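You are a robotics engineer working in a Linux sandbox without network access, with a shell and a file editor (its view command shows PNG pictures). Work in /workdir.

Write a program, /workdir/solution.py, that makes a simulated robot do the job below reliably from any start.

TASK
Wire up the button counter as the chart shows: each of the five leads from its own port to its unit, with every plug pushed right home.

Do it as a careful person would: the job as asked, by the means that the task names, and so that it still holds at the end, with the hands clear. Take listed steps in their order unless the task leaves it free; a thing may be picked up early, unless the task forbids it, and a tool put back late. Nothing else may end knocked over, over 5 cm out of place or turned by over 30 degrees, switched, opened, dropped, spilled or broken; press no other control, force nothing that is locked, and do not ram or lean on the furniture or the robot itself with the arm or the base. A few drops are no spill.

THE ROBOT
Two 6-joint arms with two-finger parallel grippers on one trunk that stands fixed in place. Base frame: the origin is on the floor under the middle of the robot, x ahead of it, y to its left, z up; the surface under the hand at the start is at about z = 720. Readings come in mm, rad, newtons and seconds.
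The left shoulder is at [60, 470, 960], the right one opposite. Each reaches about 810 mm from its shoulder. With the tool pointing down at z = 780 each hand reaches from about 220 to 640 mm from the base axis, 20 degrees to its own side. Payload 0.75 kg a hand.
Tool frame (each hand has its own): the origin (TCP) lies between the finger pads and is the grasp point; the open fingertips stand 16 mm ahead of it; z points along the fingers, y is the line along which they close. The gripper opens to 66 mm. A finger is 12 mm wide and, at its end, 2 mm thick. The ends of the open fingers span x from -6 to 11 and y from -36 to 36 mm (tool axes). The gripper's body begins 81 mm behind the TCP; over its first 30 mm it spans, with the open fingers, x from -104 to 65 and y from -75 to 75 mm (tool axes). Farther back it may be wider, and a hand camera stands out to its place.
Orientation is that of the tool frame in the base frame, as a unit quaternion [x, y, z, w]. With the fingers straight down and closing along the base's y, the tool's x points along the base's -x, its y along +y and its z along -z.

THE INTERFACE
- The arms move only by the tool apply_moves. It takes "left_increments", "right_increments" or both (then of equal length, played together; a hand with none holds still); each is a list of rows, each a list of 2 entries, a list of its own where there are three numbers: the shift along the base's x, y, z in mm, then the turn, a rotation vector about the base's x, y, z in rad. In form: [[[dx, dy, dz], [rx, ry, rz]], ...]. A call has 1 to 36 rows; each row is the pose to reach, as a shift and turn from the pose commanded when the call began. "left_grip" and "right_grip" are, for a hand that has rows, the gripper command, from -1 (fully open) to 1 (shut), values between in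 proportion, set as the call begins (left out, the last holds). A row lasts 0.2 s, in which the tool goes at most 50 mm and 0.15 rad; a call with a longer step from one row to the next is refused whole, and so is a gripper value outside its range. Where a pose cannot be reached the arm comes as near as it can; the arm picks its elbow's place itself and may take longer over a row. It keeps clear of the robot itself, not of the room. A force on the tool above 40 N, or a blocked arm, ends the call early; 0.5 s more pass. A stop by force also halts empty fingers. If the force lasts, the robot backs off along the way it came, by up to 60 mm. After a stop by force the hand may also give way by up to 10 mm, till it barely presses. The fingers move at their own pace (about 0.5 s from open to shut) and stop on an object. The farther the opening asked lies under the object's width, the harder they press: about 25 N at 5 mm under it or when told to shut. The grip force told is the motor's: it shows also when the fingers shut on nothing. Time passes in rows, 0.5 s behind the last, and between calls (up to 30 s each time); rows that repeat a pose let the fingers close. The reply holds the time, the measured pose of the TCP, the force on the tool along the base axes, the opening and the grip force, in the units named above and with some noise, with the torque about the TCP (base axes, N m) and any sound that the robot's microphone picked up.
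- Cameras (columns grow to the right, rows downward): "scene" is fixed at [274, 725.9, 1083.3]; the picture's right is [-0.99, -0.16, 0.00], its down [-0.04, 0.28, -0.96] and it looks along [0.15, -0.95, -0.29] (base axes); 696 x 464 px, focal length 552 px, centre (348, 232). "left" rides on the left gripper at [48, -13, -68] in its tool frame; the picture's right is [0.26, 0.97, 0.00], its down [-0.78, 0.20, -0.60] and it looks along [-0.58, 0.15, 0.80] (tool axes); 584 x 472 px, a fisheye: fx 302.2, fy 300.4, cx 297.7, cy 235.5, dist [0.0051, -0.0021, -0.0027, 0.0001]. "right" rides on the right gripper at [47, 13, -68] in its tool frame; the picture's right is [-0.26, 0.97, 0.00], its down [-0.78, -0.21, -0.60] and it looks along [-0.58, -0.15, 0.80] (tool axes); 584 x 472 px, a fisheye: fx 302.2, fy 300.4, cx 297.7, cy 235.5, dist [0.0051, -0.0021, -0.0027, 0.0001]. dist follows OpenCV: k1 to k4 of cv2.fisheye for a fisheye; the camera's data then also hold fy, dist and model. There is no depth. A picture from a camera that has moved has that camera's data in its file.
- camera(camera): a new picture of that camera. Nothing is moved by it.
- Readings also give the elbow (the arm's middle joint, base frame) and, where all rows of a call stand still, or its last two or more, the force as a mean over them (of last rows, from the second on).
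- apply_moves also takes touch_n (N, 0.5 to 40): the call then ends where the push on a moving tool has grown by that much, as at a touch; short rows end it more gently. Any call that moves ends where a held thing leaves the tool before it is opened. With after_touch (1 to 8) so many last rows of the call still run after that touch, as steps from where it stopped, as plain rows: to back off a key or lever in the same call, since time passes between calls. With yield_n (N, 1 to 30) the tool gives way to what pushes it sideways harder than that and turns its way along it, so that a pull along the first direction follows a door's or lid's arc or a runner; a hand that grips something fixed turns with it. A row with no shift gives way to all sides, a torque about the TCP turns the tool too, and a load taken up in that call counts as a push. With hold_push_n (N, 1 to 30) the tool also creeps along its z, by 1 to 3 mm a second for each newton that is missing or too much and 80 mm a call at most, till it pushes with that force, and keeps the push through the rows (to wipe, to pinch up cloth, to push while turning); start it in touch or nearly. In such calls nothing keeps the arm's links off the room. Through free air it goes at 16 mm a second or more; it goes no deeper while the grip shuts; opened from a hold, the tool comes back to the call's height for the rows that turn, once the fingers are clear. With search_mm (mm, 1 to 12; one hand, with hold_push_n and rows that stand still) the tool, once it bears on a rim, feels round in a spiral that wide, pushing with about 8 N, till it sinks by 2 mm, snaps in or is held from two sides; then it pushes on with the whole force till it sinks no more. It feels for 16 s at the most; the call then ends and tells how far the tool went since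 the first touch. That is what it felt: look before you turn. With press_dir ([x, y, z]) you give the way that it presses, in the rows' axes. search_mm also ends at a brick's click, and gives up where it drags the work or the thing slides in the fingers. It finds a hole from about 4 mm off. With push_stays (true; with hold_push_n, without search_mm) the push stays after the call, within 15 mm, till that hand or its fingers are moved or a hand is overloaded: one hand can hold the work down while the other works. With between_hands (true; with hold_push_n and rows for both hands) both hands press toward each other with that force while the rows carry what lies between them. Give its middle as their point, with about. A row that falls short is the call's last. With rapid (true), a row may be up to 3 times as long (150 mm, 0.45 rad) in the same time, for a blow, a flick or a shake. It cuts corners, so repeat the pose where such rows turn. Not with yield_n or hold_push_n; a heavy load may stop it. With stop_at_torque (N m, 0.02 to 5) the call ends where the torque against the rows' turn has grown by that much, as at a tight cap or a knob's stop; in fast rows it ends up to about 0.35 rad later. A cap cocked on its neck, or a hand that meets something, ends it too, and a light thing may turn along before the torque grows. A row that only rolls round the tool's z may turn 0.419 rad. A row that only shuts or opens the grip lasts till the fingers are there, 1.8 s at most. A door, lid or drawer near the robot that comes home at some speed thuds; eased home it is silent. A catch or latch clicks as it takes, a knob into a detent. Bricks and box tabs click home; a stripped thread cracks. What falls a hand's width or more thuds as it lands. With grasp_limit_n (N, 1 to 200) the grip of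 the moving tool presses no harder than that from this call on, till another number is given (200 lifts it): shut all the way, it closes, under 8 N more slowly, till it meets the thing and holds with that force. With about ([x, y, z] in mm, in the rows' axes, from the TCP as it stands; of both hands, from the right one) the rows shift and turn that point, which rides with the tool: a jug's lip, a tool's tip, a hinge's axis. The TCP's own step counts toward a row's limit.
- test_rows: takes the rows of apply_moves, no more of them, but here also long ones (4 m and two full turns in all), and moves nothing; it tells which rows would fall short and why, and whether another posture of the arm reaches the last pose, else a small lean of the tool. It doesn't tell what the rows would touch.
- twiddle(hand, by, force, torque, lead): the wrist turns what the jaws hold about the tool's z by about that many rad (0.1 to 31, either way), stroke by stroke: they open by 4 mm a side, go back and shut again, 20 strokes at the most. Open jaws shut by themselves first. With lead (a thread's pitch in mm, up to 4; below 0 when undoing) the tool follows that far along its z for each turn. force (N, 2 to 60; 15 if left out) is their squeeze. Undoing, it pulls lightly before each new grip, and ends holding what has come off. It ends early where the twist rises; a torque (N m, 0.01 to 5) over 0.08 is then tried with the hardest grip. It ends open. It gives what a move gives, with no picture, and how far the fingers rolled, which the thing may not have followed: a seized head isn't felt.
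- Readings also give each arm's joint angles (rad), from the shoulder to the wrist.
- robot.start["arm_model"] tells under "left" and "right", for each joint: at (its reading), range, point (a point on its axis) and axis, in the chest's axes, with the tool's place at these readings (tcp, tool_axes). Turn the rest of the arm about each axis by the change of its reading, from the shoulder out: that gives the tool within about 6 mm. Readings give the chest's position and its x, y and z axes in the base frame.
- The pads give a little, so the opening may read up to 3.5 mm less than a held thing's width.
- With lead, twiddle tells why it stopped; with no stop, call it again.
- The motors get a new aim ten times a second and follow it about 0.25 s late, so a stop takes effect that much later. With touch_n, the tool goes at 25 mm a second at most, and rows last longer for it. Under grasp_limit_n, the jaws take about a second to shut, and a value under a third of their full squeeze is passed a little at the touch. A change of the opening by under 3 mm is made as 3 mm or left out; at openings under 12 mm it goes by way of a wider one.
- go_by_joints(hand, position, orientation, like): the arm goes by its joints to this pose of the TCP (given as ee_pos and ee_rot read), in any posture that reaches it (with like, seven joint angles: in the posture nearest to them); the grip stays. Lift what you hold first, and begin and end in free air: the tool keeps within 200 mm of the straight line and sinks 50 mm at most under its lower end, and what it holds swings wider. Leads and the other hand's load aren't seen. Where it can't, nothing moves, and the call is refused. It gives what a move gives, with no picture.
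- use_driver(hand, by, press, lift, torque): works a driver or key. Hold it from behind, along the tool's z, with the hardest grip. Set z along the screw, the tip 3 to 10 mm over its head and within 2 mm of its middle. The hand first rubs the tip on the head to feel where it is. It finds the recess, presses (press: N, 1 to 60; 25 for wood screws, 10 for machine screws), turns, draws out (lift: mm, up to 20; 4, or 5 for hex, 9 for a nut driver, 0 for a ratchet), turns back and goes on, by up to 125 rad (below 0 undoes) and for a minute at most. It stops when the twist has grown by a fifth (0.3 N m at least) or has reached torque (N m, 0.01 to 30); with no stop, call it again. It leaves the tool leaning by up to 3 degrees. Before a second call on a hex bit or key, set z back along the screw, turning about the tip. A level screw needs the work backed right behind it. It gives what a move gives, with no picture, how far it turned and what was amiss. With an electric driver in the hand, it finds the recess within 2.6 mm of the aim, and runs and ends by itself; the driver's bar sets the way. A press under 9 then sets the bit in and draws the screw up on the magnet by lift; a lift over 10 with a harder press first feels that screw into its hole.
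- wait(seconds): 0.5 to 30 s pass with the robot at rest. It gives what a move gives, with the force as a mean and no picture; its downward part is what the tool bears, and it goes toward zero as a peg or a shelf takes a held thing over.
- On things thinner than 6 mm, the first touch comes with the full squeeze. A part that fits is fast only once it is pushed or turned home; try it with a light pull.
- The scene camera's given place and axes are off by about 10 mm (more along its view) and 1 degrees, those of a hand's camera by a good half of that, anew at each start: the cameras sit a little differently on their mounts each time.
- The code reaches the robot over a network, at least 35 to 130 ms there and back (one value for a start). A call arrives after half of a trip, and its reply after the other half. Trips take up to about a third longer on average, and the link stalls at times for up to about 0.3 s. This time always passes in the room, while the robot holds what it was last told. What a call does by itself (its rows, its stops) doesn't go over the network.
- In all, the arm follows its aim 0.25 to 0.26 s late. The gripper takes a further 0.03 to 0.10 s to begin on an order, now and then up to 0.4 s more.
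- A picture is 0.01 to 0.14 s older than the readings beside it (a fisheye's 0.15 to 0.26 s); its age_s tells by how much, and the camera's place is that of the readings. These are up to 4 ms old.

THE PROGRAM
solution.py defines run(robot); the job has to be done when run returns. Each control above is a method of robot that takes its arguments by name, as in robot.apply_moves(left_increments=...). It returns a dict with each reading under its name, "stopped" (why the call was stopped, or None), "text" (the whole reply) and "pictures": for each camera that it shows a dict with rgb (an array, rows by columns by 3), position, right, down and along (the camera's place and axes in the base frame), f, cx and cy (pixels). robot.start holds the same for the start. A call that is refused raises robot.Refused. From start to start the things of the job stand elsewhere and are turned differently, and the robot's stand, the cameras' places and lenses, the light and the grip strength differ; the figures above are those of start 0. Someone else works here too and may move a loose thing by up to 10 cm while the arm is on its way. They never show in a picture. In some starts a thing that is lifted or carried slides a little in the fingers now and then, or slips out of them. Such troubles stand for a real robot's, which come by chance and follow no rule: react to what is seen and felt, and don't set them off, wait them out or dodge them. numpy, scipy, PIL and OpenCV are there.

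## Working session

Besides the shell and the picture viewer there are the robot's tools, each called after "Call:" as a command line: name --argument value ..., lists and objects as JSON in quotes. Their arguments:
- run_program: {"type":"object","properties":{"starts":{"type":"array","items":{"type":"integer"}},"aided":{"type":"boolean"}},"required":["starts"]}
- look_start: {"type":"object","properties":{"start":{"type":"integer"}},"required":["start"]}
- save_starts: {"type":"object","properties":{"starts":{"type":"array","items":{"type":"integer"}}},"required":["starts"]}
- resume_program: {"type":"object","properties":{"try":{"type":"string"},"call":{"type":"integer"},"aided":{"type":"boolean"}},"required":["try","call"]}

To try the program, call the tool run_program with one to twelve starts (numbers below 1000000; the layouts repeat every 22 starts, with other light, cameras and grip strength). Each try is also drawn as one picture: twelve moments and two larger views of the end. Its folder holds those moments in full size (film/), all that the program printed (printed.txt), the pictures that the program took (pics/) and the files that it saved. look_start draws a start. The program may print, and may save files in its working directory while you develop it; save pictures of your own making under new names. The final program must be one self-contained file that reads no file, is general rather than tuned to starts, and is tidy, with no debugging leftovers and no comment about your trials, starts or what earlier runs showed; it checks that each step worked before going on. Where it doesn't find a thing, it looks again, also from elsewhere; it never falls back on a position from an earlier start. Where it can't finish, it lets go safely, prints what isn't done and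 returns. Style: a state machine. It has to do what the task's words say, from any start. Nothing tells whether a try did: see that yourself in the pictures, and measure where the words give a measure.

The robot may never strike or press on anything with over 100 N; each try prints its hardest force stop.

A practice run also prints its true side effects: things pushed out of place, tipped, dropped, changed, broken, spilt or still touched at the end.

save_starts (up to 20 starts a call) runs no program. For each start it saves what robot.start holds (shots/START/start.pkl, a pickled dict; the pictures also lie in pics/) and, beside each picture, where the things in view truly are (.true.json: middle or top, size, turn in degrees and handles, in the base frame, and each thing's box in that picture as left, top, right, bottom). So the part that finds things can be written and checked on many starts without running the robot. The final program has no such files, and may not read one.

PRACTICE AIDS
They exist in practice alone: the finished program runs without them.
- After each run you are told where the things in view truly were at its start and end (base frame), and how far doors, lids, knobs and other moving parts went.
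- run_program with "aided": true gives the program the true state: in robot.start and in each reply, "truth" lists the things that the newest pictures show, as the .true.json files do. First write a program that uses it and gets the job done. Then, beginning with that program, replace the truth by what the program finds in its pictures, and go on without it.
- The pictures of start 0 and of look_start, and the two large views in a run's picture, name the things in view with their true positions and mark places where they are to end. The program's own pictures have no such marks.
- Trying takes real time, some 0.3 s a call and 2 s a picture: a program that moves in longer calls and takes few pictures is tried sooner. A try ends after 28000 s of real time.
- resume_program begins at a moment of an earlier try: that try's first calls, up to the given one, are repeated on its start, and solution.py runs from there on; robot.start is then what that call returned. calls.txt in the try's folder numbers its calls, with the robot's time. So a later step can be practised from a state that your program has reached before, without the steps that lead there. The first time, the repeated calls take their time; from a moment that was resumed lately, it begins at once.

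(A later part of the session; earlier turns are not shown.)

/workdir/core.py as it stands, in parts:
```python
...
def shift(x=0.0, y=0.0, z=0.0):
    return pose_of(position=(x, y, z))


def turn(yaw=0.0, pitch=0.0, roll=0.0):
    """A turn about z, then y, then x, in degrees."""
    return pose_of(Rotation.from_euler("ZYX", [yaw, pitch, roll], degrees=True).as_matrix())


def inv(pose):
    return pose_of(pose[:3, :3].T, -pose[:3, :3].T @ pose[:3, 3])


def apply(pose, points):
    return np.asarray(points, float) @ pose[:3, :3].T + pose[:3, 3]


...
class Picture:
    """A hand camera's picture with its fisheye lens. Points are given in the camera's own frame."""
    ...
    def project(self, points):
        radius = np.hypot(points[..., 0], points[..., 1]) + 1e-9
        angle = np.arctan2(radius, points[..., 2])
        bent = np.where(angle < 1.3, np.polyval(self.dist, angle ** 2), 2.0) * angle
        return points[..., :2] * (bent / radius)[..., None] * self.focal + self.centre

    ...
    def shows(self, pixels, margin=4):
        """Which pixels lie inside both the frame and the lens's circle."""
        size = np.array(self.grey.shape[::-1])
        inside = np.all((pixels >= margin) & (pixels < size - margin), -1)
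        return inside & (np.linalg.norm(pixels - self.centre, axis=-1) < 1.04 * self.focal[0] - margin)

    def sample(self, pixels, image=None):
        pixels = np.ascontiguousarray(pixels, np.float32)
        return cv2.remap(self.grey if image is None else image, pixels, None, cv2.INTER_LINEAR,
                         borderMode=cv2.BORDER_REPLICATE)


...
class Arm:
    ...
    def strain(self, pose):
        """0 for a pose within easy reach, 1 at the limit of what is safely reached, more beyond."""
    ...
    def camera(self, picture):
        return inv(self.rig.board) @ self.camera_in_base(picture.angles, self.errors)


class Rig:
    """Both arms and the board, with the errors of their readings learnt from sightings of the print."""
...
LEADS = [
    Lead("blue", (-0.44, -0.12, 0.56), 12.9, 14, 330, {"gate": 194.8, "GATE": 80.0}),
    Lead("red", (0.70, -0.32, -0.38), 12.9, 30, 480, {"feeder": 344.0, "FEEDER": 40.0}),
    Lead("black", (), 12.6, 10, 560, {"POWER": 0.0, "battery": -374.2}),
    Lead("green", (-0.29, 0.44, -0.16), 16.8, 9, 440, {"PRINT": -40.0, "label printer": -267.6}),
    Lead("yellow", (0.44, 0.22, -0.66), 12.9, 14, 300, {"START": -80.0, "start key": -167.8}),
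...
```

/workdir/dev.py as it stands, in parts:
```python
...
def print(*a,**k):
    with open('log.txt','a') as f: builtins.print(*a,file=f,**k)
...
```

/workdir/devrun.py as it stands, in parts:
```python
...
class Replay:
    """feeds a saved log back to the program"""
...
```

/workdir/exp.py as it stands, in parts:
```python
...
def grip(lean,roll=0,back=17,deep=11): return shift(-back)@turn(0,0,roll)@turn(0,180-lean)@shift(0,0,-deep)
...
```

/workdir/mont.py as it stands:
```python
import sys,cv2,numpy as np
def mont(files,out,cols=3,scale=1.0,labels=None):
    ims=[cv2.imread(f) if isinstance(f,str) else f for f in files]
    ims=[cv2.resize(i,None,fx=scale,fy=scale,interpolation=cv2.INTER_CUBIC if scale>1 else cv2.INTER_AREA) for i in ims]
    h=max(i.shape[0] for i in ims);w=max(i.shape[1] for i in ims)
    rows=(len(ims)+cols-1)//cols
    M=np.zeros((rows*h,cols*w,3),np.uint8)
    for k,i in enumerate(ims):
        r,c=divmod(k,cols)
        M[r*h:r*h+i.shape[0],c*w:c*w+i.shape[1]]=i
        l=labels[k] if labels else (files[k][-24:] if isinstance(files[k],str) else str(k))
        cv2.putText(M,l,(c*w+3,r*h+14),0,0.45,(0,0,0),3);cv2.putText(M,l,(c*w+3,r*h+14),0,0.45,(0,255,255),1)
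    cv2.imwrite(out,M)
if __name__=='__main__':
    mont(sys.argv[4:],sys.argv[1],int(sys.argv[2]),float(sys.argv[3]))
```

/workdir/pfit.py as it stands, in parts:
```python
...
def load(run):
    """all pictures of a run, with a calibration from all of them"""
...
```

```bash
cd /workdir && tail -n +13 runs/015_start17/log.txt | cut -c1-200
```

```text
board [494.9  -49.37 763.25] 0.29530867213510975 [496.7 -50.  765.5]
== yellow [ -75.2 -222.9  -39.5  -96.     0.     0. ]
strain 0.006668680573424705
down [0.49 0.94 0.82] [0.7 0.7 1.5] []
shut 11.9 25.9 [0.29 0.54 0.32] [ 0.2 -0.7  4.5]
held [ 0.4 -0.2 -0.6  0.1  1.4  0.4]
(0, 0) [-2.   0.3  0.5] [-2.7 -1.2  0.5  0. ] -> [3.5 1.2 0.7] [2.3 0.  0.5 0. ] [-4.9 -3.1  1.9] []
(1, 0) [-2.1  0.9  0.6] [-2.7 -0.2  0.5  0. ] -> [3.6 1.3 0.3] [ 2.3 -0.2  0.5  0. ] [-4.9 -3.1  2. ] []
(-1, 0) [-2.3 -0.8  1.7] [-3.7 -2.   1.5  0. ] -> [2.8 0.5 0.4] [ 1.3 -1.   0.5  0. ] [-4.7 -3.8  1.6] []
(0, 1) [-2.2 -0.1  1.3] [-2.7 -1.   1.5  0. ] -> [2.4 0.5 1.1] [ 1.3 -1.   1.5  0. ] [-4.2 -3.   0.7] []
(0, -1) [-1.9  1.1 -0.2] [-2.7  0.  -0.5  0. ] -> [3.9 1.3 0.3] [2.3 0.  0.5 0. ] [-5.8 -3.4  2.1] []
(2, 0) [-1.7  1.7 -0.7] [-2.7  1.  -0.5  0. ] -> [ 2.5  2.2 -0.3] [ 1.3  1.  -0.5  0. ] [-7.2 -4.8  3.5] []
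(-2, 0) [-2.1 -2.   0.3] [-2.7 -3.   0.5  0. ] -> [ 1.3 -1.1 -0.5] [ 0.3 -2.  -0.5  0. ] [-5.8 -4.5  1.3] []
(0, 2) [-2.2 -1.   2.1] [-3.7 -2.   2.5  0. ] -> [2.3 0.4 1.3] [ 1.3 -1.   1.5  0. ] [-4.8 -2.7 -0.2] []
(0, -2) [-1.9 -0.3 -1.6] [-2.7 -1.  -1.5  0. ] -> [ 1.4  0.7 -3.4] [ 0.3  0.  -3.5  0. ] [-6.  -3.9  2.8] []
(3, 0) [-2.2  3.5 -0.3] [-2.7  2.  -0.5  0. ] -> [1.4 6.1 0.3] [0.3 5.  0.5 0. ] [-7.  -3.7  1.7] []
(0, 3) [-2.1 -0.8  3.4] [-3.7 -2.   3.3  1. ] -> [1.4 0.4 2.2] [ 0.3 -1.   2.5  0. ] [-5.6 -3.5  1.1] []
(0, -3) [-1.6  0.3 -1.7] [-2.7 -1.  -1.7  1. ] -> [ 1.3  2.2 -2.4] [ 0.3  1.  -2.5  0. ] [-5.3 -3.6  2.6] []
(0, 0) [-2.3  0.9 -1.2] [-3.7  0.  -1.5  0. ] -> [ 2.4  1.4 -0.7] [ 1.3  0.  -0.5  0. ] [-5.8 -5.5  3.5] []
in [ 2.7  2.  -0.7  0.   0.7 -0.4] [ 1.3  0.8 -0.5 -1.   0.   0. ] [-13.9  -7.5   7.4] []
push 4 [ 2.9  2.1 -1.  -0.4  0.6 -0.2] [ 1.3  0.8 -0.7 -1.   1.   0. ] [-9.6  0.2  5.2] []
push 8 [ 8.4  1.4  0.1 -0.3 -0.1  0.5] [ 7.3 -0.2  0.3 -1.   1.   0. ] [-6.8  1.  -3.3] []
push 12 [10.2  1.5  0.1  0.1  0.1  0.4] [9.3 0.  0.3 0.  1.  0. ] [-17.4  -3.5  -1.9] []
push 16 [11.3  1.7 -0.  -0.1  0.4  0.4] [10.3  0.   0.3  0.   1.   0. ] [-20.8  -4.4  -1.7] []
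push 20 [16.   1.5  0.4 -0.1  0.   0.5] [14.3  0.   0.5  0.   0.   0. ] [-21.4  -2.3  -3.4] ['heard: snap']
relax [15.7  1.2  0.7 -0.1  0.1  0.5] [14.3  0.   0.5  0.   0.   0. ] [-6.8 -4.8  2.9]
end [14.3  0.   0.5  0.   0.   0. ]
== green [-124.4 -447.5  -39.5  -89.     0.     0. ]
strain 0.00011912553004991777
down [ 1.13 -0.29 -0.45] [-4.1 -1.   5.5] []
shut 16.0 26.5 [ 0.6  -0.49 -0.55] [-4.9 -0.1  7.3]
held [-0.1 -0.7  0.  -0.1 -0.4 -0.1]
(0, 0) [-0.9 -1.8  1. ] [-2.2 -3.3  1.5  0. ] -> [ 1.3 -0.3 -0.3] [ 0.8 -2.3 -0.5  0. ] [-7.8 -5.2  2.8] []
(1, 0) [-0.5 -0.8  0.9] [-1.2 -2.3  0.5  0. ] -> [2.8 0.8 0.3] [ 1.8 -0.3  0.5  0. ] [-7.7 -5.3  2.5] []
(-1, 0) [-0.8 -2.5  0.7] [-2.2 -3.3  0.5  0. ] -> [ 1.3 -1.5 -1. ] [-0.2 -3.  -1.5  0. ] [-5.4 -4.8  1.6] []
(0, 1) [-1.5  0.1  1.6] [-2.2 -1.3  1.5  0. ] -> [2.4 0.6 1.7] [ 0.8 -0.3  2.4 -3. ] [-6.5 -3.7  1.9] []
(0, -1) [-2.2 -0.8 -1. ] [-3.2 -2.3 -0.6 -3. ] -> [ 1.2  0.  -1.8] [-0.2 -1.3 -0.6 -3. ] [-5.1 -3.6  1.2] []
(2, 0) [-1.7  1.3  0.4] [-2.2 -0.3  1.4 -3. ] -> [ 1.2  3.4 -0.3] [-0.2  2.7  0.4 -3. ] [-7.2 -5.3  1.2] []
(-2, 0) [-1.  -3.  -0.5] [-2.2 -4.3  0.4 -3. ] -> [ 1.4 -2.4 -0.4] [-0.2 -3.3  0.4 -3. ] [-9.7 -5.9  4. ] []
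(0, 2) [-1.4 -0.9  2. ] [-2.2 -2.3  3.4 -3. ] -> [ 1.9 -0.   1.9] [ 0.8 -1.   2.4 -3. ] [-6.3 -4.2  2.6] []
(0, -2) [-1.2 -0.2 -1.3] [-2.2 -1.3 -0.9 -2. ] -> [ 1.4  1.6 -2. ] [-0.2  0.  -0.6 -3. ] [-5.6 -4.7  1.4] []
(3, 0) [-2.3  3.1 -0.2] [-3.2  1.7  0.4 -3. ] -> [1.1 5.1 0.3] [-0.2  3.7  1.4 -3. ] [-6.8 -4.8  2.1] []
(0, 3) [-2.1 -0.7  3.1] [-3.2 -2.3  4.1 -2. ] -> [2.  0.9 2.8] [ 0.7  0.   3.9 -5. ] [-5.5 -5.2  2.2] []
(0, -3) [-2.  -0.8 -3.8] [-3.2 -2.3 -2.3 -4. ] -> [ 1.3  0.3 -3.9] [-0.3 -1.3 -2.1 -5. ] [-6.4 -4.5  1.9] []
(0, 0) [-2.3 -0.1  0.5] [-3.2 -1.3  1.7 -4. ] -> [ 1.6  0.9 -0.4] [ 0.8 -0.3  0.7 -4. ] [-5.4 -5.1  1.6] []
in [ 1.5  2.8 -1.2  0.1  0.7 -0.1] [-0.3  1.7 -0.1 -1.  -5.   0. ] [-9.2 -4.5  3.3] []
push 4 [ 1.4  3.4 -1.9  0.1  0.7  0.2] [-0.3  1.7 -0.1 -1.  -5.   0. ] [-6.9  0.6  1.9] []
push 8 [ 1.4  3.5 -1.8 -0.   0.6  0.2] [-0.3  1.7 -0.1 -1.  -5.   0. ] [-9.8  1.1 -1.5] []
push 12 [ 1.5  3.5 -1.8  0.1  0.6  0. ] [-0.3  1.7 -0.1 -1.  -5.   0. ] [-14.   -0.4  -0.1] []
push 16 [ 1.7  3.6 -2.   0.2  0.7  0. ] [-0.3  2.  -0.1  0.  -5.   0. ] [-19.6   0.3   0.1] []
push 20 [ 1.8  3.6 -2.   0.1  0.7  0.2] [-0.3  2.  -0.1  0.  -5.   0. ] [-23.2   0.4  -0.3] []
push 25 [ 1.3  3.7 -1.9 -0.2  0.7  0.3] [-0.3  3.  -0.1  0.  -5.   0. ] [-1.3 -0.2 -0.3] ['stops so far: 1', 'stopped in row 4 (right hand): the arm was blocked; the commanded pose is now the measured
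push 30 [ 2.5  4.2 -1.3 -0.1  0.1  0.5] [-0.3  3.   0.5  0.  -7.   0. ] [-1.1 -0.2  0.1] ['stops so far: 2', 'stopped in row 4 (right hand): the arm was blocked; the commanded pose is now the measured
relax [ 1.7  2.8 -3.7 -0.3  0.5  0.1] [-0.3  2.  -1.5  0.  -7.   0. ] [-4.6 -3.3  1.6]
end [ -6.    4.9 -33.1  14.  -12.    0. ]
== red [-206.  -309.   -39.5  -93.     0.     0. ]
strain 0.13728773937283298
down [-0.18  0.15 -0.26] [-2.2 -2.4  4.8] ['stops so far: 2']
shut 12.1 26.2 [-2.37  0.79 -0.38] [-5.1 -1.   8.1]
held [-0.  -1.2 -0.3 -0.8 -1.6 -0.3]
(0, 0) [-1.8 -0.2 -0.8] [-2.7 -1.1 -0.5  0. ] -> [3.3 1.  0.3] [ 2.3 -0.1  0.5  0. ] [-4.4 -6.2  1.7] ['stops so far: 2']
(1, 0) [-1.9  1.1  0.6] [-2.7 -0.1  0.5  0. ] -> [3.3 1.4 0.4] [ 2.3 -0.1  0.5  0. ] [-5.  -6.6  1. ] ['stops so far: 2']
(-1, 0) [-1.7 -1.4  0.1] [-2.7 -3.   0.4  1. ] -> [2.9 0.1 0.2] [ 2.3 -1.   0.4  1. ] [-5.4 -5.7  1.4] ['stops so far: 2']
(0, 1) [-1.7  0.   2. ] [-2.7 -1.   2.4  1. ] -> [2.4 1.1 1. ] [2.3 0.  1.4 1. ] [-6.3 -6.7  1.4] ['stops so far: 2']
(0, -1) [-1.5  0.2  0. ] [-1.7 -1.   0.4  1. ] -> [3.3 0.8 0.2] [3.3 0.  0.4 1. ] [-5.3 -6.5  1.1] ['stops so far: 2']
(2, 0) [-1.1  1.2  1.4] [-1.7 -0.1  1.4  1. ] -> [2.6 1.9 0.5] [2.3 1.  1.5 0. ] [-6.1 -6.9  1.6] ['stops so far: 2']
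(-2, 0) [-0.8 -2.3 -0.3] [-1.7 -3.   0.4  1. ] -> [ 2.5 -0.4 -0.1] [ 2.3 -1.   0.4  1. ] [-5.1 -5.2  0.6] ['stops so far: 2']
(0, 2) [-0.3 -0.7  2.9] [-0.7 -2.1  3.4  1. ] -> [2.2 1.6 1.1] [1.3 1.  1.5 0. ] [-5.5 -6.1  0.3] ['stops so far: 2']
(0, -2) [-1.2 -0.4 -1.7] [-1.7 -1.1 -1.6  1. ] -> [ 3.5  1.  -0.8] [ 3.3  0.  -0.6  1. ] [-4.7 -6.3  1.6] ['stops so far: 2']
(3, 0) [-1.5  2.8  0.1] [-1.7  2.   0.4  1. ] -> [ 0.9  5.6 -0.2] [0.3 5.  0.5 0. ] [-7.8 -7.   0.9] ['stops so far: 2']
(0, 3) [-1.4 -0.1  3.3] [-1.7 -1.   3.4  1. ] -> [1.3 1.7 2.3] [0.3 1.  2.4 1. ] [-6.1 -5.3  1. ] ['stops so far: 2']
(0, -3) [-2.1 -0.8 -3.7] [-2.7 -2.  -3.6  1. ] -> [ 1.3  0.3 -2.8] [ 0.3 -1.  -2.6  1. ] [-6.3 -7.3  2.5] ['stops so far: 2']
(0, 0) [-1.1  0.6  0.3] [-1.7 -1.   1.4  1. ] -> [ 4.4  0.9 -0.1] [3.3 0.  0.4 1. ] [-4.6 -6.1 -0.5] ['stops so far: 2']
in [12.8  1.5 -0.4  0.   0.6 -0.4] [12.3  0.   0.5  0.   0.   0. ] [-12.1 -11.1   4.3] ['stops so far: 2']
push 4 [15.4  1.5 -0.2  0.1  0.5 -0.1] [15.3  0.   0.5  0.   0.   0. ] [-1.8  2.9 -0.3] ['stops so far: 2']
push 8 [18.   1.  -0.   0.1  0.3  0.2] [17.3  0.   0.5  0.   0.   0. ] [-11.1  -4.6  -2. ] ['stops so far: 2']
push 12 [19.5  1.2  0.3  0.3  0.3 -0.1] [19.3  0.   0.5  0.   0.   0. ] [-18.   -6.7  -1. ] ['stops so far: 2']
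push 16 [20.6  1.3 -0.1  0.2  0.4 -0.2] [20.3  0.   0.5  0.   0.   0. ] [-19.6  -4.7  -2.8] ['stops so far: 2']
push 20 [24.7  1.1  0.3  0.4 -0.1  0.1] [23.3  0.   0.6  0.  -1.   0. ] [-20.4  -2.1  -2.5] ['stops so far: 2']
push 25 [26.2  1.   1.   0.3 -0.1  0.2] [25.3  0.   0.6  0.  -1.   0. ] [-1.  -2.6  1.6] ['stops so far: 3', 'stopped in row 3 (right hand): the arm was blocked; the commanded pose is now the measured
push 30 [30.7  1.   0.7  0.5 -0.5  0.3] [30.3  0.   0.6  0.  -1.   0. ] [-0.4 -2.   1. ] ['heard: snap', 'stops so far: 4', 'stopped in row 4 (right hand): the arm was blocked; the commanded pose is n
relax [30.7  1.   0.7  0.4 -0.5  0.3] [30.3  0.   0.6  0.  -1.   0. ] [-1.3 -1.1  2. ]
end [30.3  0.   0.6  0.  -1.   0. ]
== black [-240.9 -345.   -39.5  -87.     0.     0. ]
strain 0.33746998927260335
down [ 0.25 -0.36 -0.24] [-1.8 -2.   3.7] ['stops so far: 4']
shut 12.1 26.5 [ 0.74  0.22 -0.23] [-0.6 -1.7  2.2]
held [ 0.2 -1.2  0.  -0.1  0.4  0.6]
(0, 0) [-3.4  0.5 -2.7] [-3.7 -1.1 -1.5  0. ] -> [ 1.2  0.5 -5.8] [ 0.3 -0.8 -4.2 -1. ] [-4.4  0.   1.4] ['stops so far: 4']
(1, 0) [-2.5  0.9 -2.1] [-3.7 -1.1 -1.5  0. ] -> [ 1.2  1.3 -4.7] [ 0.3 -0.1 -3.2 -1. ] [-5.2 -0.2  1.6] ['stops so far: 4']
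(-1, 0) [-3.1 -1.1 -1.9] [-3.7 -3.1 -1.5  0. ] -> [ 1.2 -1.7 -3.7] [ 0.3 -3.1 -2.2 -1. ] [-4.1  0.1  1.6] ['stops so far: 4']
(0, 1) [-2.2  0.6 -0.4] [-2.7 -1.1  0.5  0. ] -> [ 2.9  0.9 -0.7] [ 2.3 -1.1  0.5  0. ] [-6.9  0.3  4.6] ['stops so far: 4']
(0, -1) [-2.9  0.3 -2.6] [-3.7 -2.1 -1.5  0. ] -> [ 1.3 -0.9 -3.9] [ 0.3 -2.1 -2.5  0. ] [-3.6  0.   1.2] ['stops so far: 4']
(2, 0) [-2.5  0.9 -0.7] [-3.7 -1.1  0.2  1. ] -> [ 2.5  1.2 -0.4] [ 1.3 -1.1  0.5  0. ] [-4.9  0.9  2.2] ['stops so far: 4']
(-2, 0) [-2.3 -2.3 -0.8] [-3.7 -4.1 -0.5  0. ] -> [ 1.3 -2.3 -2.8] [ 0.3 -4.1 -1.5  0. ] [-6.   1.4  1.1] ['stops so far: 4']
(0, 2) [-2.2 -0.6  1.6] [-2.7 -2.1  2.2  1. ] -> [2.6 0.8 0.8] [ 1.3 -0.8  2.1 -2. ] [-6.5  0.1  2.1] ['stops so far: 4']
(0, -2) [-2.5 -0.7 -2.9] [-3.7 -1.8 -1.9 -2. ] -> [ 1.5 -0.4 -4.7] [ 0.3 -1.8 -3.7 -3. ] [-5.9  1.3  3.1] ['stops so far: 4']
(3, 0) [-2.5  3.4 -0.3] [-3.7  2.2  1.1 -2. ] -> [ 1.7  2.5 -1.1] [ 1.3  0.9  0.1 -2. ] [-5.5  0.4  2.8] ['stops so far: 4']
(0, 3) [-0.9 -0.2  2.5] [-1.7 -1.8  4.1 -2. ] -> [3.8 0.6 2.2] [ 2.2 -0.8  3.9 -5. ] [-8.8  0.2  4.2] ['stops so far: 4']
(0, -3) [-1.7  0.5 -3.3] [-2.7 -0.8 -1.4 -4. ] -> [ 1.5  0.6 -5.4] [ 0.2 -0.8 -3.1 -5. ] [-4.6  0.5  1.7] ['stops so far: 4']
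(0, 0) [-1.8  0.3 -0.2] [-2.8 -1.1  1.9 -5. ] -> [ 2.7  0.1 -0.2] [ 1.2 -1.8  1.9 -5. ] [-11.6   0.3   6.5] ['stops so far: 4']
in [ 2.5  0.4 -2.  -0.   0.7 -0.1] [ 1.3 -0.8  0.1  0.  -2.   0. ] [-14.2  -0.7  10.2] ['stops so far: 4']
push 4 [ 2.6  0.6 -2.2 -0.4  0.7 -0.2] [ 1.3 -1.1 -0.2 -1.  -1.  -0. ] [-13.5   1.    5.5] ['stops so far: 4']
push 8 [ 5.   1.2 -1.7 -0.  -0.  -0.2] [ 4.3 -0.8 -1.1  0.   2.   0. ] [-10.3   1.5  -2.2] ['stops so far: 4']
push 12 [ 6.6  1.3 -1.6 -0.1 -0.   0.4] [ 5.3 -1.1 -1.1 -1.   2.  -0. ] [-16.2  -1.   -2.1] ['stops so far: 4']
push 16 [11.4  1.7 -0.3 -0.1 -0.4  0.5] [10.3 -1.1  0.5 -1.   0.   0. ] [-18.5  -0.8  -5.8] ['heard: snap', 'stops so far: 4']
relax [11.4  1.1 -0.2 -0.2 -0.3  0.4] [10.3 -1.1  0.5 -1.   0.   0. ] [-6.2 -0.8  5.7]
end [10.3 -1.1  0.5 -1.   0.   0. ]
```

```bash
cd /workdir && python3 - <<'E'
import pickle,numpy as np
np.set_printoptions(precision=2,suppress=True,linewidth=200)
L=pickle.load(open('runs/015_start17/log.pkl','rb'))
prev=None
for n,(name,k,rep) in enumerate(L):
    if name=='apply_moves' and (rep['stopped'] or 'snap' in rep['text']):
        print(n,np.array(k['right_increments']).reshape(-1,6)[-1],rep['stopped'],'|',rep['time']-prev['time'], [x for x in rep['text'].split('\n') if not x.startswith(('left','right','chest','time'))], rep.keys() if n<200 else '')
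    prev=rep if 'time' in rep else prev
E
```

```text
112 [ 9.51 -6.53  3.91  0.   -0.01 -0.01] None | 1.4000000000000057 ['heard: snap'] dict_keys(['stopped', 'text', 'time', 'left_ee_pos', 'left_ee_rot', 'left_force', 'left_torque', 'left_grip_width', 'left_grasp_force', 'left_joint angles', 'left_elbow', 'right_ee_pos', 'right_ee_rot', 'right_force', 'right_torque', 'right_grip_width', 'right_grasp_force', 'right_joint angles', 'right_elbow', "right joints allow a turn about the tool's z of", 'chest position', 'chest axes', 'heard', 'truth', 'pictures'])
204 [ 11.84 -10.01   4.66   0.    -0.02  -0.02] stopped in row 4 (right hand): the arm was blocked; the commanded pose is now the measured one | 1.599999999999966 ['stops so far: 1', 'stopped in row 4 (right hand): the arm was blocked; the commanded pose is now the measured one'] 
205 [ 73.28 -62.43  20.97   0.01  -0.09  -0.11] stopped in row 4 (right hand): the arm was blocked; the commanded pose is now the measured one | 1.6000000000000227 ['stops so far: 2', 'stopped in row 4 (right hand): the arm was blocked; the commanded pose is now the measured one'] 
297 [ 19.45 -14.6    4.77   0.    -0.02  -0.03] stopped in row 3 (right hand): the arm was blocked; the commanded pose is now the measured one | 1.2000000000000455 ['stops so far: 3', 'stopped in row 3 (right hand): the arm was blocked; the commanded pose is now the measured one'] 
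298 [ 97.07 -81.75  18.81   0.    -0.09  -0.15] stopped in row 4 (right hand): the arm was blocked; the commanded pose is now the measured one | 1.5 ['heard: snap', 'stops so far: 4', 'stopped in row 4 (right hand): the arm was blocked; the commanded pose is now the measured one'] 
388 [ 7.57 -0.05  5.18  0.   -0.02 -0.  ] None | 1.5 ['heard: snap', 'stops so far: 4'] 
```

View /workdir/runs/015_start17/film.png

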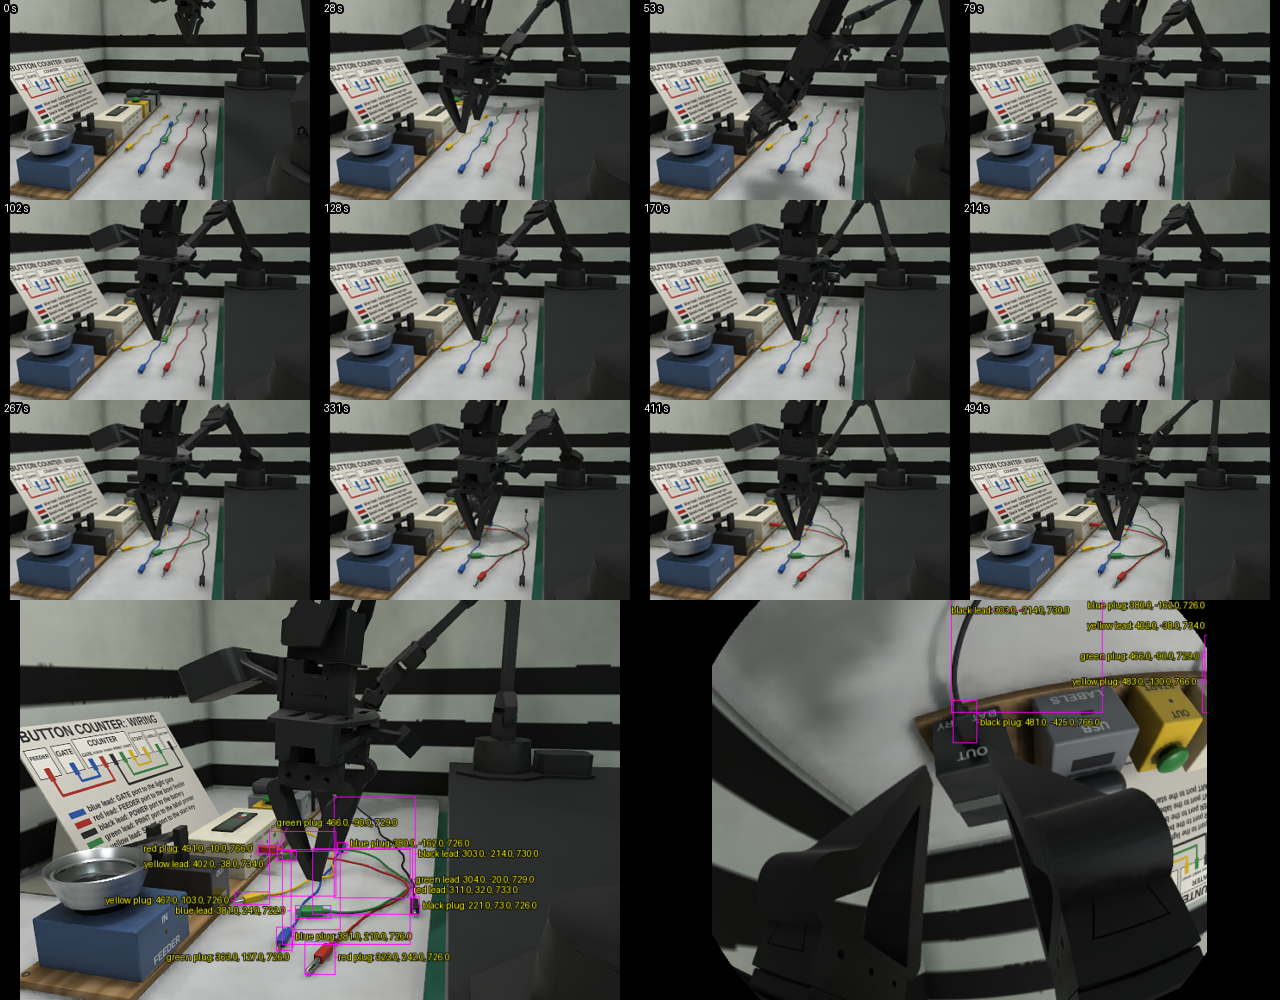

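```bash
cd /workdir && cat > reach.py <<'E'
from exp import *
import json,glob
class F: pass
def mk(s):
    f=F(); f.start=pickle.load(open(f'shots/{s}/start.pkl','rb')); return Rig(f)
if __name__=='__main__':
  rig=mk(0); print(rig.arms[0].linkage.range.T, rig.arms[1].linkage.range.T)
  for bx,by in [(496.7,-50),(546.7,-50),(496.7,-100),(546.7,-100)]:
    rig.board_offset=np.array([bx-520,by+70,0,0]); print('board',bx,by)
    for lead in LEADS:
        for name,y in lead.ports.items():
            s='%-14s'%name
            for a in rig.arms:
                if (a.side=='left' and y<-50) or (a.side=='right' and y>200): continue
                s+=' '+a.side[0]+':'
                for lean in (10,18,26,34):
                    best=min((max(a.strain(shift(x,y)@turn(0,0,roll)@grip(lean,back=16,deep=15)) for x in(0,-50))+abs(roll)*1e-4,roll) for roll in ((0,) if lead.colour=='green' else (0,-15,15,-30,30)))
                    z=max(a.strain(shift(x,y)@grip(lean,back=16,deep=15)) for x in(0,-50))
                    s+=' %4.1f/%3.1f@%3d'%(min(z,9),min(best[0],9),best[1])
            print(s)
E
python3 reach.py
```

```text
[[-3.05 -1.82  0.03 -3.05 -1.83 -3.05]
 [ 3.05  1.22  3.11  3.05  2.2   3.05]] [[-3.05 -1.82  0.03 -3.05 -1.83 -3.05]
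 [ 3.05  1.22  3.11  3.05  2.2   3.05]]
board 496.7 -50
gate           r:  3.9/2.0@ 30  3.5/2.6@ 15  3.3/1.5@ 30  3.0/1.4@ 30 l:  0.0/0.0@  0  0.0/0.0@  0  0.0/0.0@  0  0.0/0.0@ 15
GATE           r:  1.9/0.5@ 30  1.5/0.7@ 15  1.3/0.5@ 15  1.0/0.5@ 15 l:  0.9/0.3@-15  0.6/0.1@-15  0.4/0.3@-15  0.3/0.3@-15
feeder         l:  0.0/0.0@  0  0.5/0.0@ 30  0.9/0.0@ 30  0.9/0.0@ 15
FEEDER         r:  1.3/0.4@ 30  0.9/0.3@ 15  0.6/0.2@ 15  0.5/0.2@ 15 l:  1.6/0.3@-30  1.2/0.5@-15  0.9/0.3@-15  0.7/0.3@-15
POWER          r:  0.6/0.1@ 15  0.4/0.1@ 15  0.2/0.2@  0  0.1/0.1@  0 l:  2.2/0.7@-30  1.9/0.6@-30  1.5/0.8@-15  9.0/0.7@-15
battery        r:  0.3/0.0@ 30  1.0/0.0@ 30  1.6/0.0@-30  2.7/0.6@-30
PRINT          r:  0.2/0.2@  0  0.0/0.0@  0  0.0/0.0@  0  0.0/0.0@  0 l:  2.9/2.9@  0  2.6/2.6@  0  2.3/2.3@  0  2.0/2.0@  0
label printer  r:  0.1/0.1@  0  0.6/0.6@  0  1.0/1.0@  0  1.0/1.0@  0
START          r:  0.0/0.0@  0  0.0/0.0@  0  0.0/0.0@  0  0.0/0.0@-15
start key      r:  0.0/0.0@-15  0.1/0.0@-15  0.4/0.0@-15  0.5/0.0@-30
board 546.7 -50
gate           r:  4.4/2.7@ 30  4.1/2.4@ 30  3.8/2.1@ 30  3.5/1.9@ 30 l:  0.2/0.0@-15  0.0/0.0@  0  0.0/0.0@  0  0.0/0.0@  0
GATE           r:  2.5/1.1@ 30  2.1/0.8@ 30  1.8/0.8@ 30  1.5/0.9@ 15 l:  1.6/0.5@-30  1.2/0.5@-15  0.9/0.4@-15  0.7/0.3@-15
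feeder         l:  0.0/0.0@-30  0.3/0.0@ 30  0.8/0.0@ 30  0.9/0.0@ 15
FEEDER         r:  1.9/0.6@ 30  1.5/0.6@ 30  1.2/0.6@ 15  0.9/0.5@ 15 l:  2.2/0.8@-30  1.8/0.6@-30  1.5/0.8@-15  1.3/0.7@-15
POWER          r:  1.3/0.3@ 30  0.9/0.4@ 15  0.6/0.3@ 15  0.5/0.4@ 15 l:  2.9/2.0@-15  2.5/1.0@-30  2.1/0.8@-30  9.0/0.8@-30
battery        r:  0.0/0.0@  0  0.7/0.0@-30  1.4/0.0@-30  2.3/0.5@-30
PRINT          r:  0.8/0.8@  0  0.4/0.4@  0  0.2/0.2@  0  0.1/0.1@  0 l:  3.5/3.5@  0  3.1/3.1@  0  2.8/2.8@  0  2.5/2.5@  0
label printer  r:  0.0/0.0@  0  0.4/0.4@  0  0.9/0.9@  0  1.0/1.0@  0
START          r:  0.3/0.0@ 15  0.1/0.1@  0  0.0/0.0@  0  0.0/0.0@  0
start key      r:  0.0/0.0@  0  0.0/0.0@-15  0.3/0.0@-15  0.5/0.0@-15
board 496.7 -100
gate           r:  3.0/2.0@ 15  2.6/1.0@ 30  2.3/0.9@ 30  2.1/0.9@ 30 l:  0.1/0.0@-15  0.0/0.0@  0  0.0/0.0@  0  0.0/0.0@  0
GATE           r:  1.1/0.4@ 15  0.7/0.2@ 15  0.5/0.2@ 15  0.4/0.2@ 15 l:  1.7/0.4@-30  1.3/0.6@-15  1.1/0.4@-15  0.9/0.4@-15
feeder         l:  0.0/0.0@ 15  0.3/0.0@ 15  0.6/0.0@ 30  0.6/0.0@ 15
FEEDER         r:  0.5/0.0@ 15  0.3/0.2@ 15  0.1/0.1@  0  0.1/0.1@  0 l:  2.4/0.8@-30  2.0/0.6@-30  1.7/0.8@-30  1.4/0.7@-30
POWER          r:  0.1/0.0@ 15  0.0/0.0@  0  0.0/0.0@  0  0.0/0.0@  0 l:  3.1/2.1@-15  2.7/1.1@-30  2.4/1.0@-30  2.2/0.9@-30
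battery        r:  0.3/0.0@ 15  1.1/0.0@ 30  1.8/0.3@ 30  2.7/0.9@ 30
PRINT          r:  0.0/0.0@  0  0.0/0.0@  0  0.0/0.0@  0  0.0/0.0@  0 l:  3.8/3.8@  0  3.4/3.4@  0  3.2/3.2@  0  2.9/2.9@  0
label printer  r:  0.2/0.2@  0  0.9/0.9@  0  1.3/1.3@  0  1.6/1.6@  0
START          r:  0.0/0.0@-15  0.0/0.0@-15  0.2/0.0@-15  0.3/0.0@-15
start key      r:  0.0/0.0@-30  0.4/0.0@-15  0.7/0.0@-30  0.7/0.0@-15
board 546.7 -100
gate           r:  3.6/2.7@ 15  3.2/1.6@ 30  2.9/2.0@ 15  2.6/2.6@  0 l:  0.7/0.2@-30  0.4/0.1@-15  0.2/0.2@  0  0.1/0.1@  0
GATE           r:  1.8/0.5@ 30  1.4/0.6@ 15  1.0/0.5@ 15  0.8/0.4@ 15 l:  2.4/0.9@-30  2.0/0.7@-30  1.6/0.9@-15  1.3/0.8@-15
feeder         l:  0.0/0.0@ 15  0.0/0.0@ 15  0.5/0.0@ 15  0.6/0.0@ 30
FEEDER         r:  1.2/0.2@ 30  0.8/0.3@ 15  0.5/0.3@ 15  0.4/0.4@  0 l:  3.0/1.4@-30  2.6/1.2@-30  2.3/0.9@-30  2.0/0.9@-30
POWER          r:  0.6/0.2@ 15  0.3/0.2@ 15  0.2/0.2@  0  0.1/0.1@  0 l:  3.7/2.8@-15  3.3/1.6@-30  3.0/1.4@-30  2.7/1.9@-15
battery        r:  0.0/0.0@ 30  0.7/0.0@ 30  1.5/0.1@ 30  2.3/0.7@ 30
PRINT          r:  0.2/0.2@  0  0.0/0.0@  0  0.0/0.0@  0  0.0/0.0@  0 l:  4.3/4.3@  0  4.0/4.0@  0  3.7/3.7@  0  3.4/3.4@  0
label printer  r:  0.0/0.0@  0  0.6/0.6@  0  1.2/1.2@  0  1.3/1.3@  0
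START          r:  0.0/0.0@  0  0.0/0.0@  0  0.1/0.0@-15  0.3/0.0@-15
start key      r:  0.0/0.0@ 30  0.2/0.0@-15  0.6/0.0@-15  0.8/0.0@-30
```

```bash
cd /workdir && python3 - <<'E'
import json,glob
t=json.load(open(glob.glob('shots/17/**/*scene*.true.json',recursive=True)[0]))
print([x['name'] for x in (t if isinstance(t,list) else t['things'])])
E
ls runs/015_start17/pics | head -40 | grep png | tr '\n' ' '; cd runs/015_start17/pics; python3 /workdir/mont.py /workdir/tmp/m.png 3 1 $(ls *right.png | sed -n '1p;2p;7p') $(ls *left.png | sed -n '1p;4p;7p')
```

```text
['blue lead', 'blue plug', 'blue plug', 'red lead', 'red plug', 'red plug', 'black lead', 'black plug', 'black plug', 'green lead', 'green plug', 'green plug', 'yellow lead', 'yellow plug', 'yellow plug']
000_left.png 000_right.png 000_scene.png 004_right.png 007_right.png 009_right.png 012_right.png 014_right.png 017_right.png 021_left.png 024_left.png 026_left.png 029_left.png 031_left.png 034_left.png 037_right.png 040_right.png 042_right.png 047_right.png 049_right.png 
```

View /workdir/tmp/m.png

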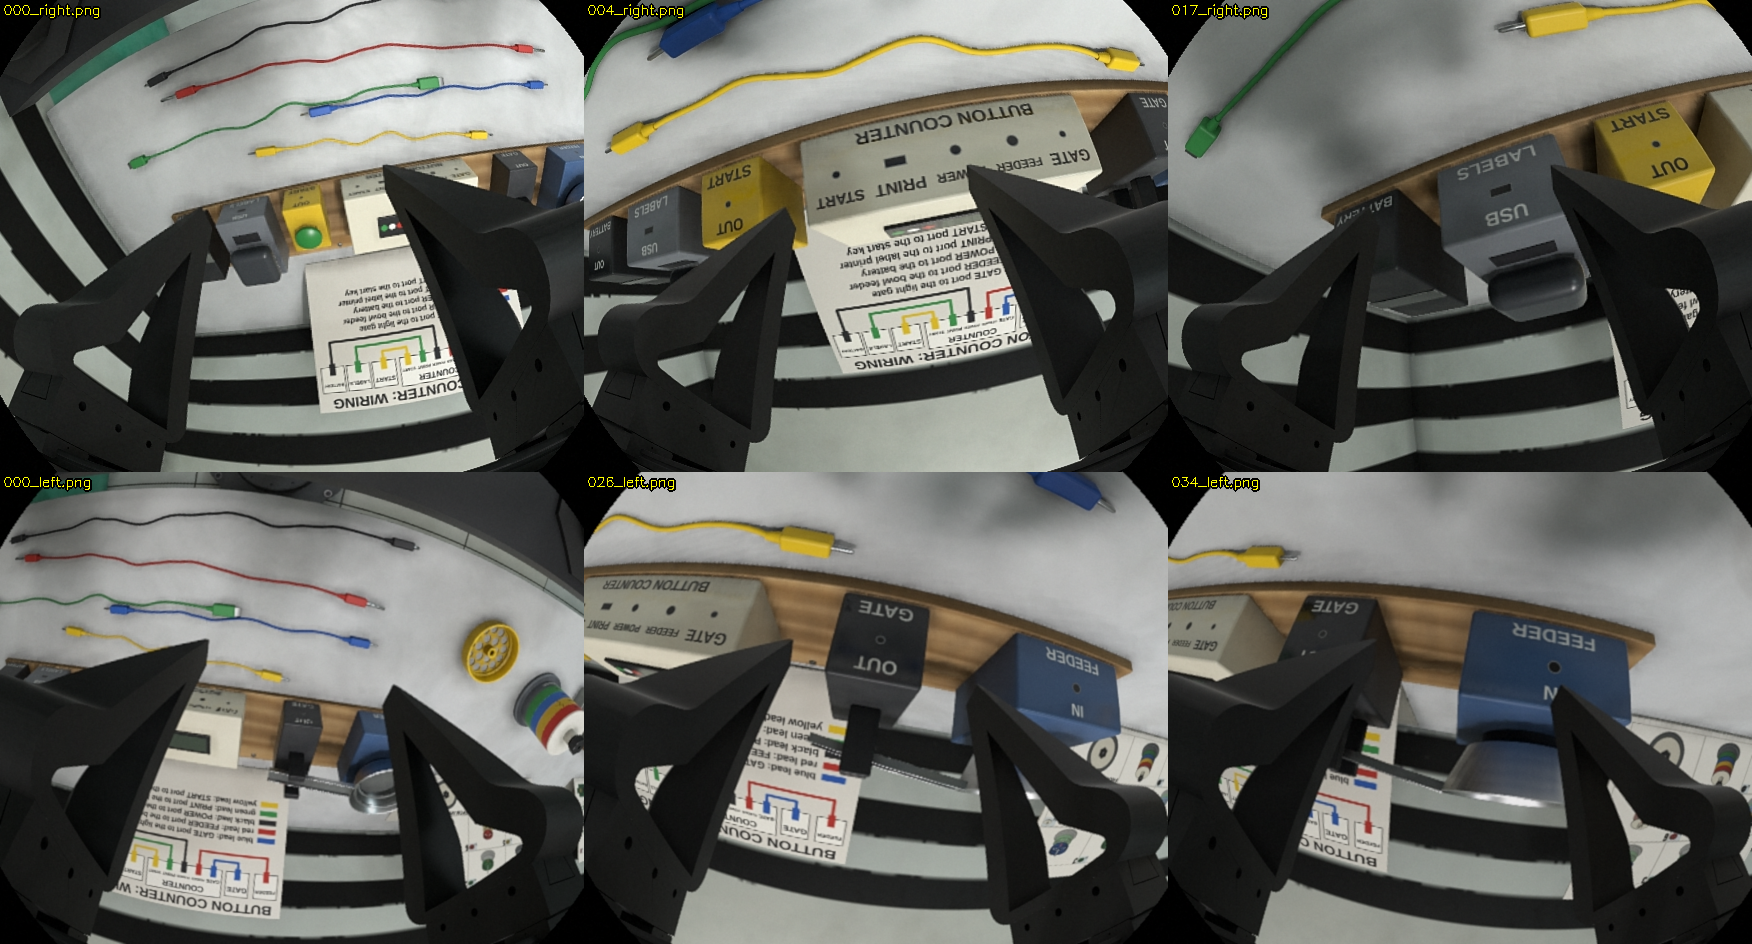

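```bash
cd /workdir && cat > boxes.py <<'E'
import pfit
from exp import *
from mont import mont
B=[(0,110,290,398,-33,30),(0,110,288,400,30,78),(0,70,166,224,-33,30),(10,62,184,206,30,64),(0,110,-105,105,-33,32),(0,60,-197,-139,-33,30),(12,46,-185,-151,30,48),(0,100,-310,-226,-33,30),(40,95,-300,-236,30,62),(0,90,-406,-342,-33,30)]
rig,pics,O=pfit.load('015_start17'); ims=[]
R=Replay('015_start17'); st=R.start
ps=[]
for a in rig.arms:
    p=Picture(st['pictures'][a.side]); p.arm=a; p.angles=a.linkage.at; ps.append(p)
for p in [ps[0],pics[5],pics[3],ps[1],pics[8],pics[11]]:
    im=cv2.resize(np.clip(p.rgb*1.3,0,255).astype(np.uint8)[...,::-1],None,fx=1.5,fy=1.5); V=inv(p.arm.camera(p))
    for b in B:
        C=np.array([[b[i],b[2+j],b[4+k]] for i in(0,1) for j in(0,1) for k in(0,1)],float)
        for i in range(8):
            for d in(1,2,4):
                if not i&d:
                    u=p.project(apply(V,np.linspace(C[i],C[i|d],12)))
                    if p.shows(u).all(): cv2.polylines(im,[((u+.5)*1.5).astype(np.int32)],False,(255,0,255),1)
    ims.append(im[150:600,100:800])
mont(ims,'tmp/m.png',3,.9)
E
python3 boxes.py
```

```text
(no output)
```

View /workdir/tmp/m.png

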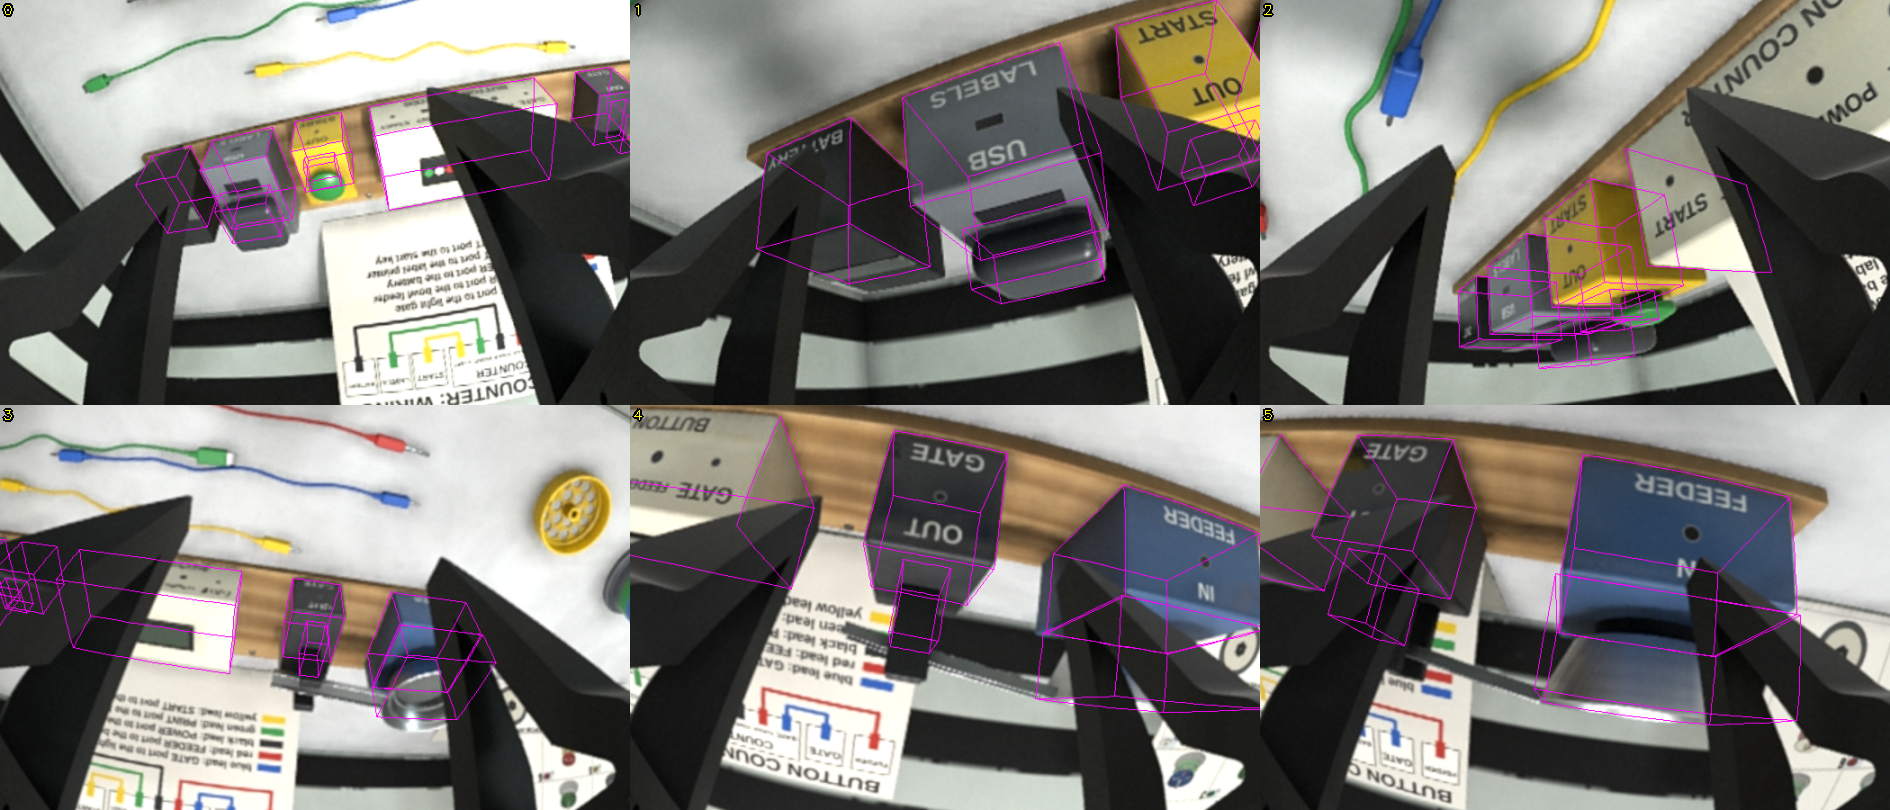

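```bash
cd /workdir && cat > lay.py <<'E'
from exp import *
from mont import mont
ims=[]
for s in range(22):
    st=pickle.load(open(f'shots/{s}/start.pkl','rb')); out=None
    X,Y=np.meshgrid(np.arange(620,160,-3.),np.arange(640,-660,-3.),indexing='ij'); P=np.stack([X,Y,0*X+722],-1)
    for side in('right','left'):
        p=Picture(st['pictures'][side]); u=p.project(apply(inv(p.read_pose),P)); im=p.sample(u,p.rgb)*p.shows(u)[...,None]
        out=im if out is None else np.where(((Y>-60)&(im.mean(2)>0))[...,None],im,out)
    ims.append(np.ascontiguousarray(out.astype(np.uint8)[...,::-1]))
mont(ims,'tmp/m.png',4,1.05)
E
python3 lay.py
```

```text
(no output)
```

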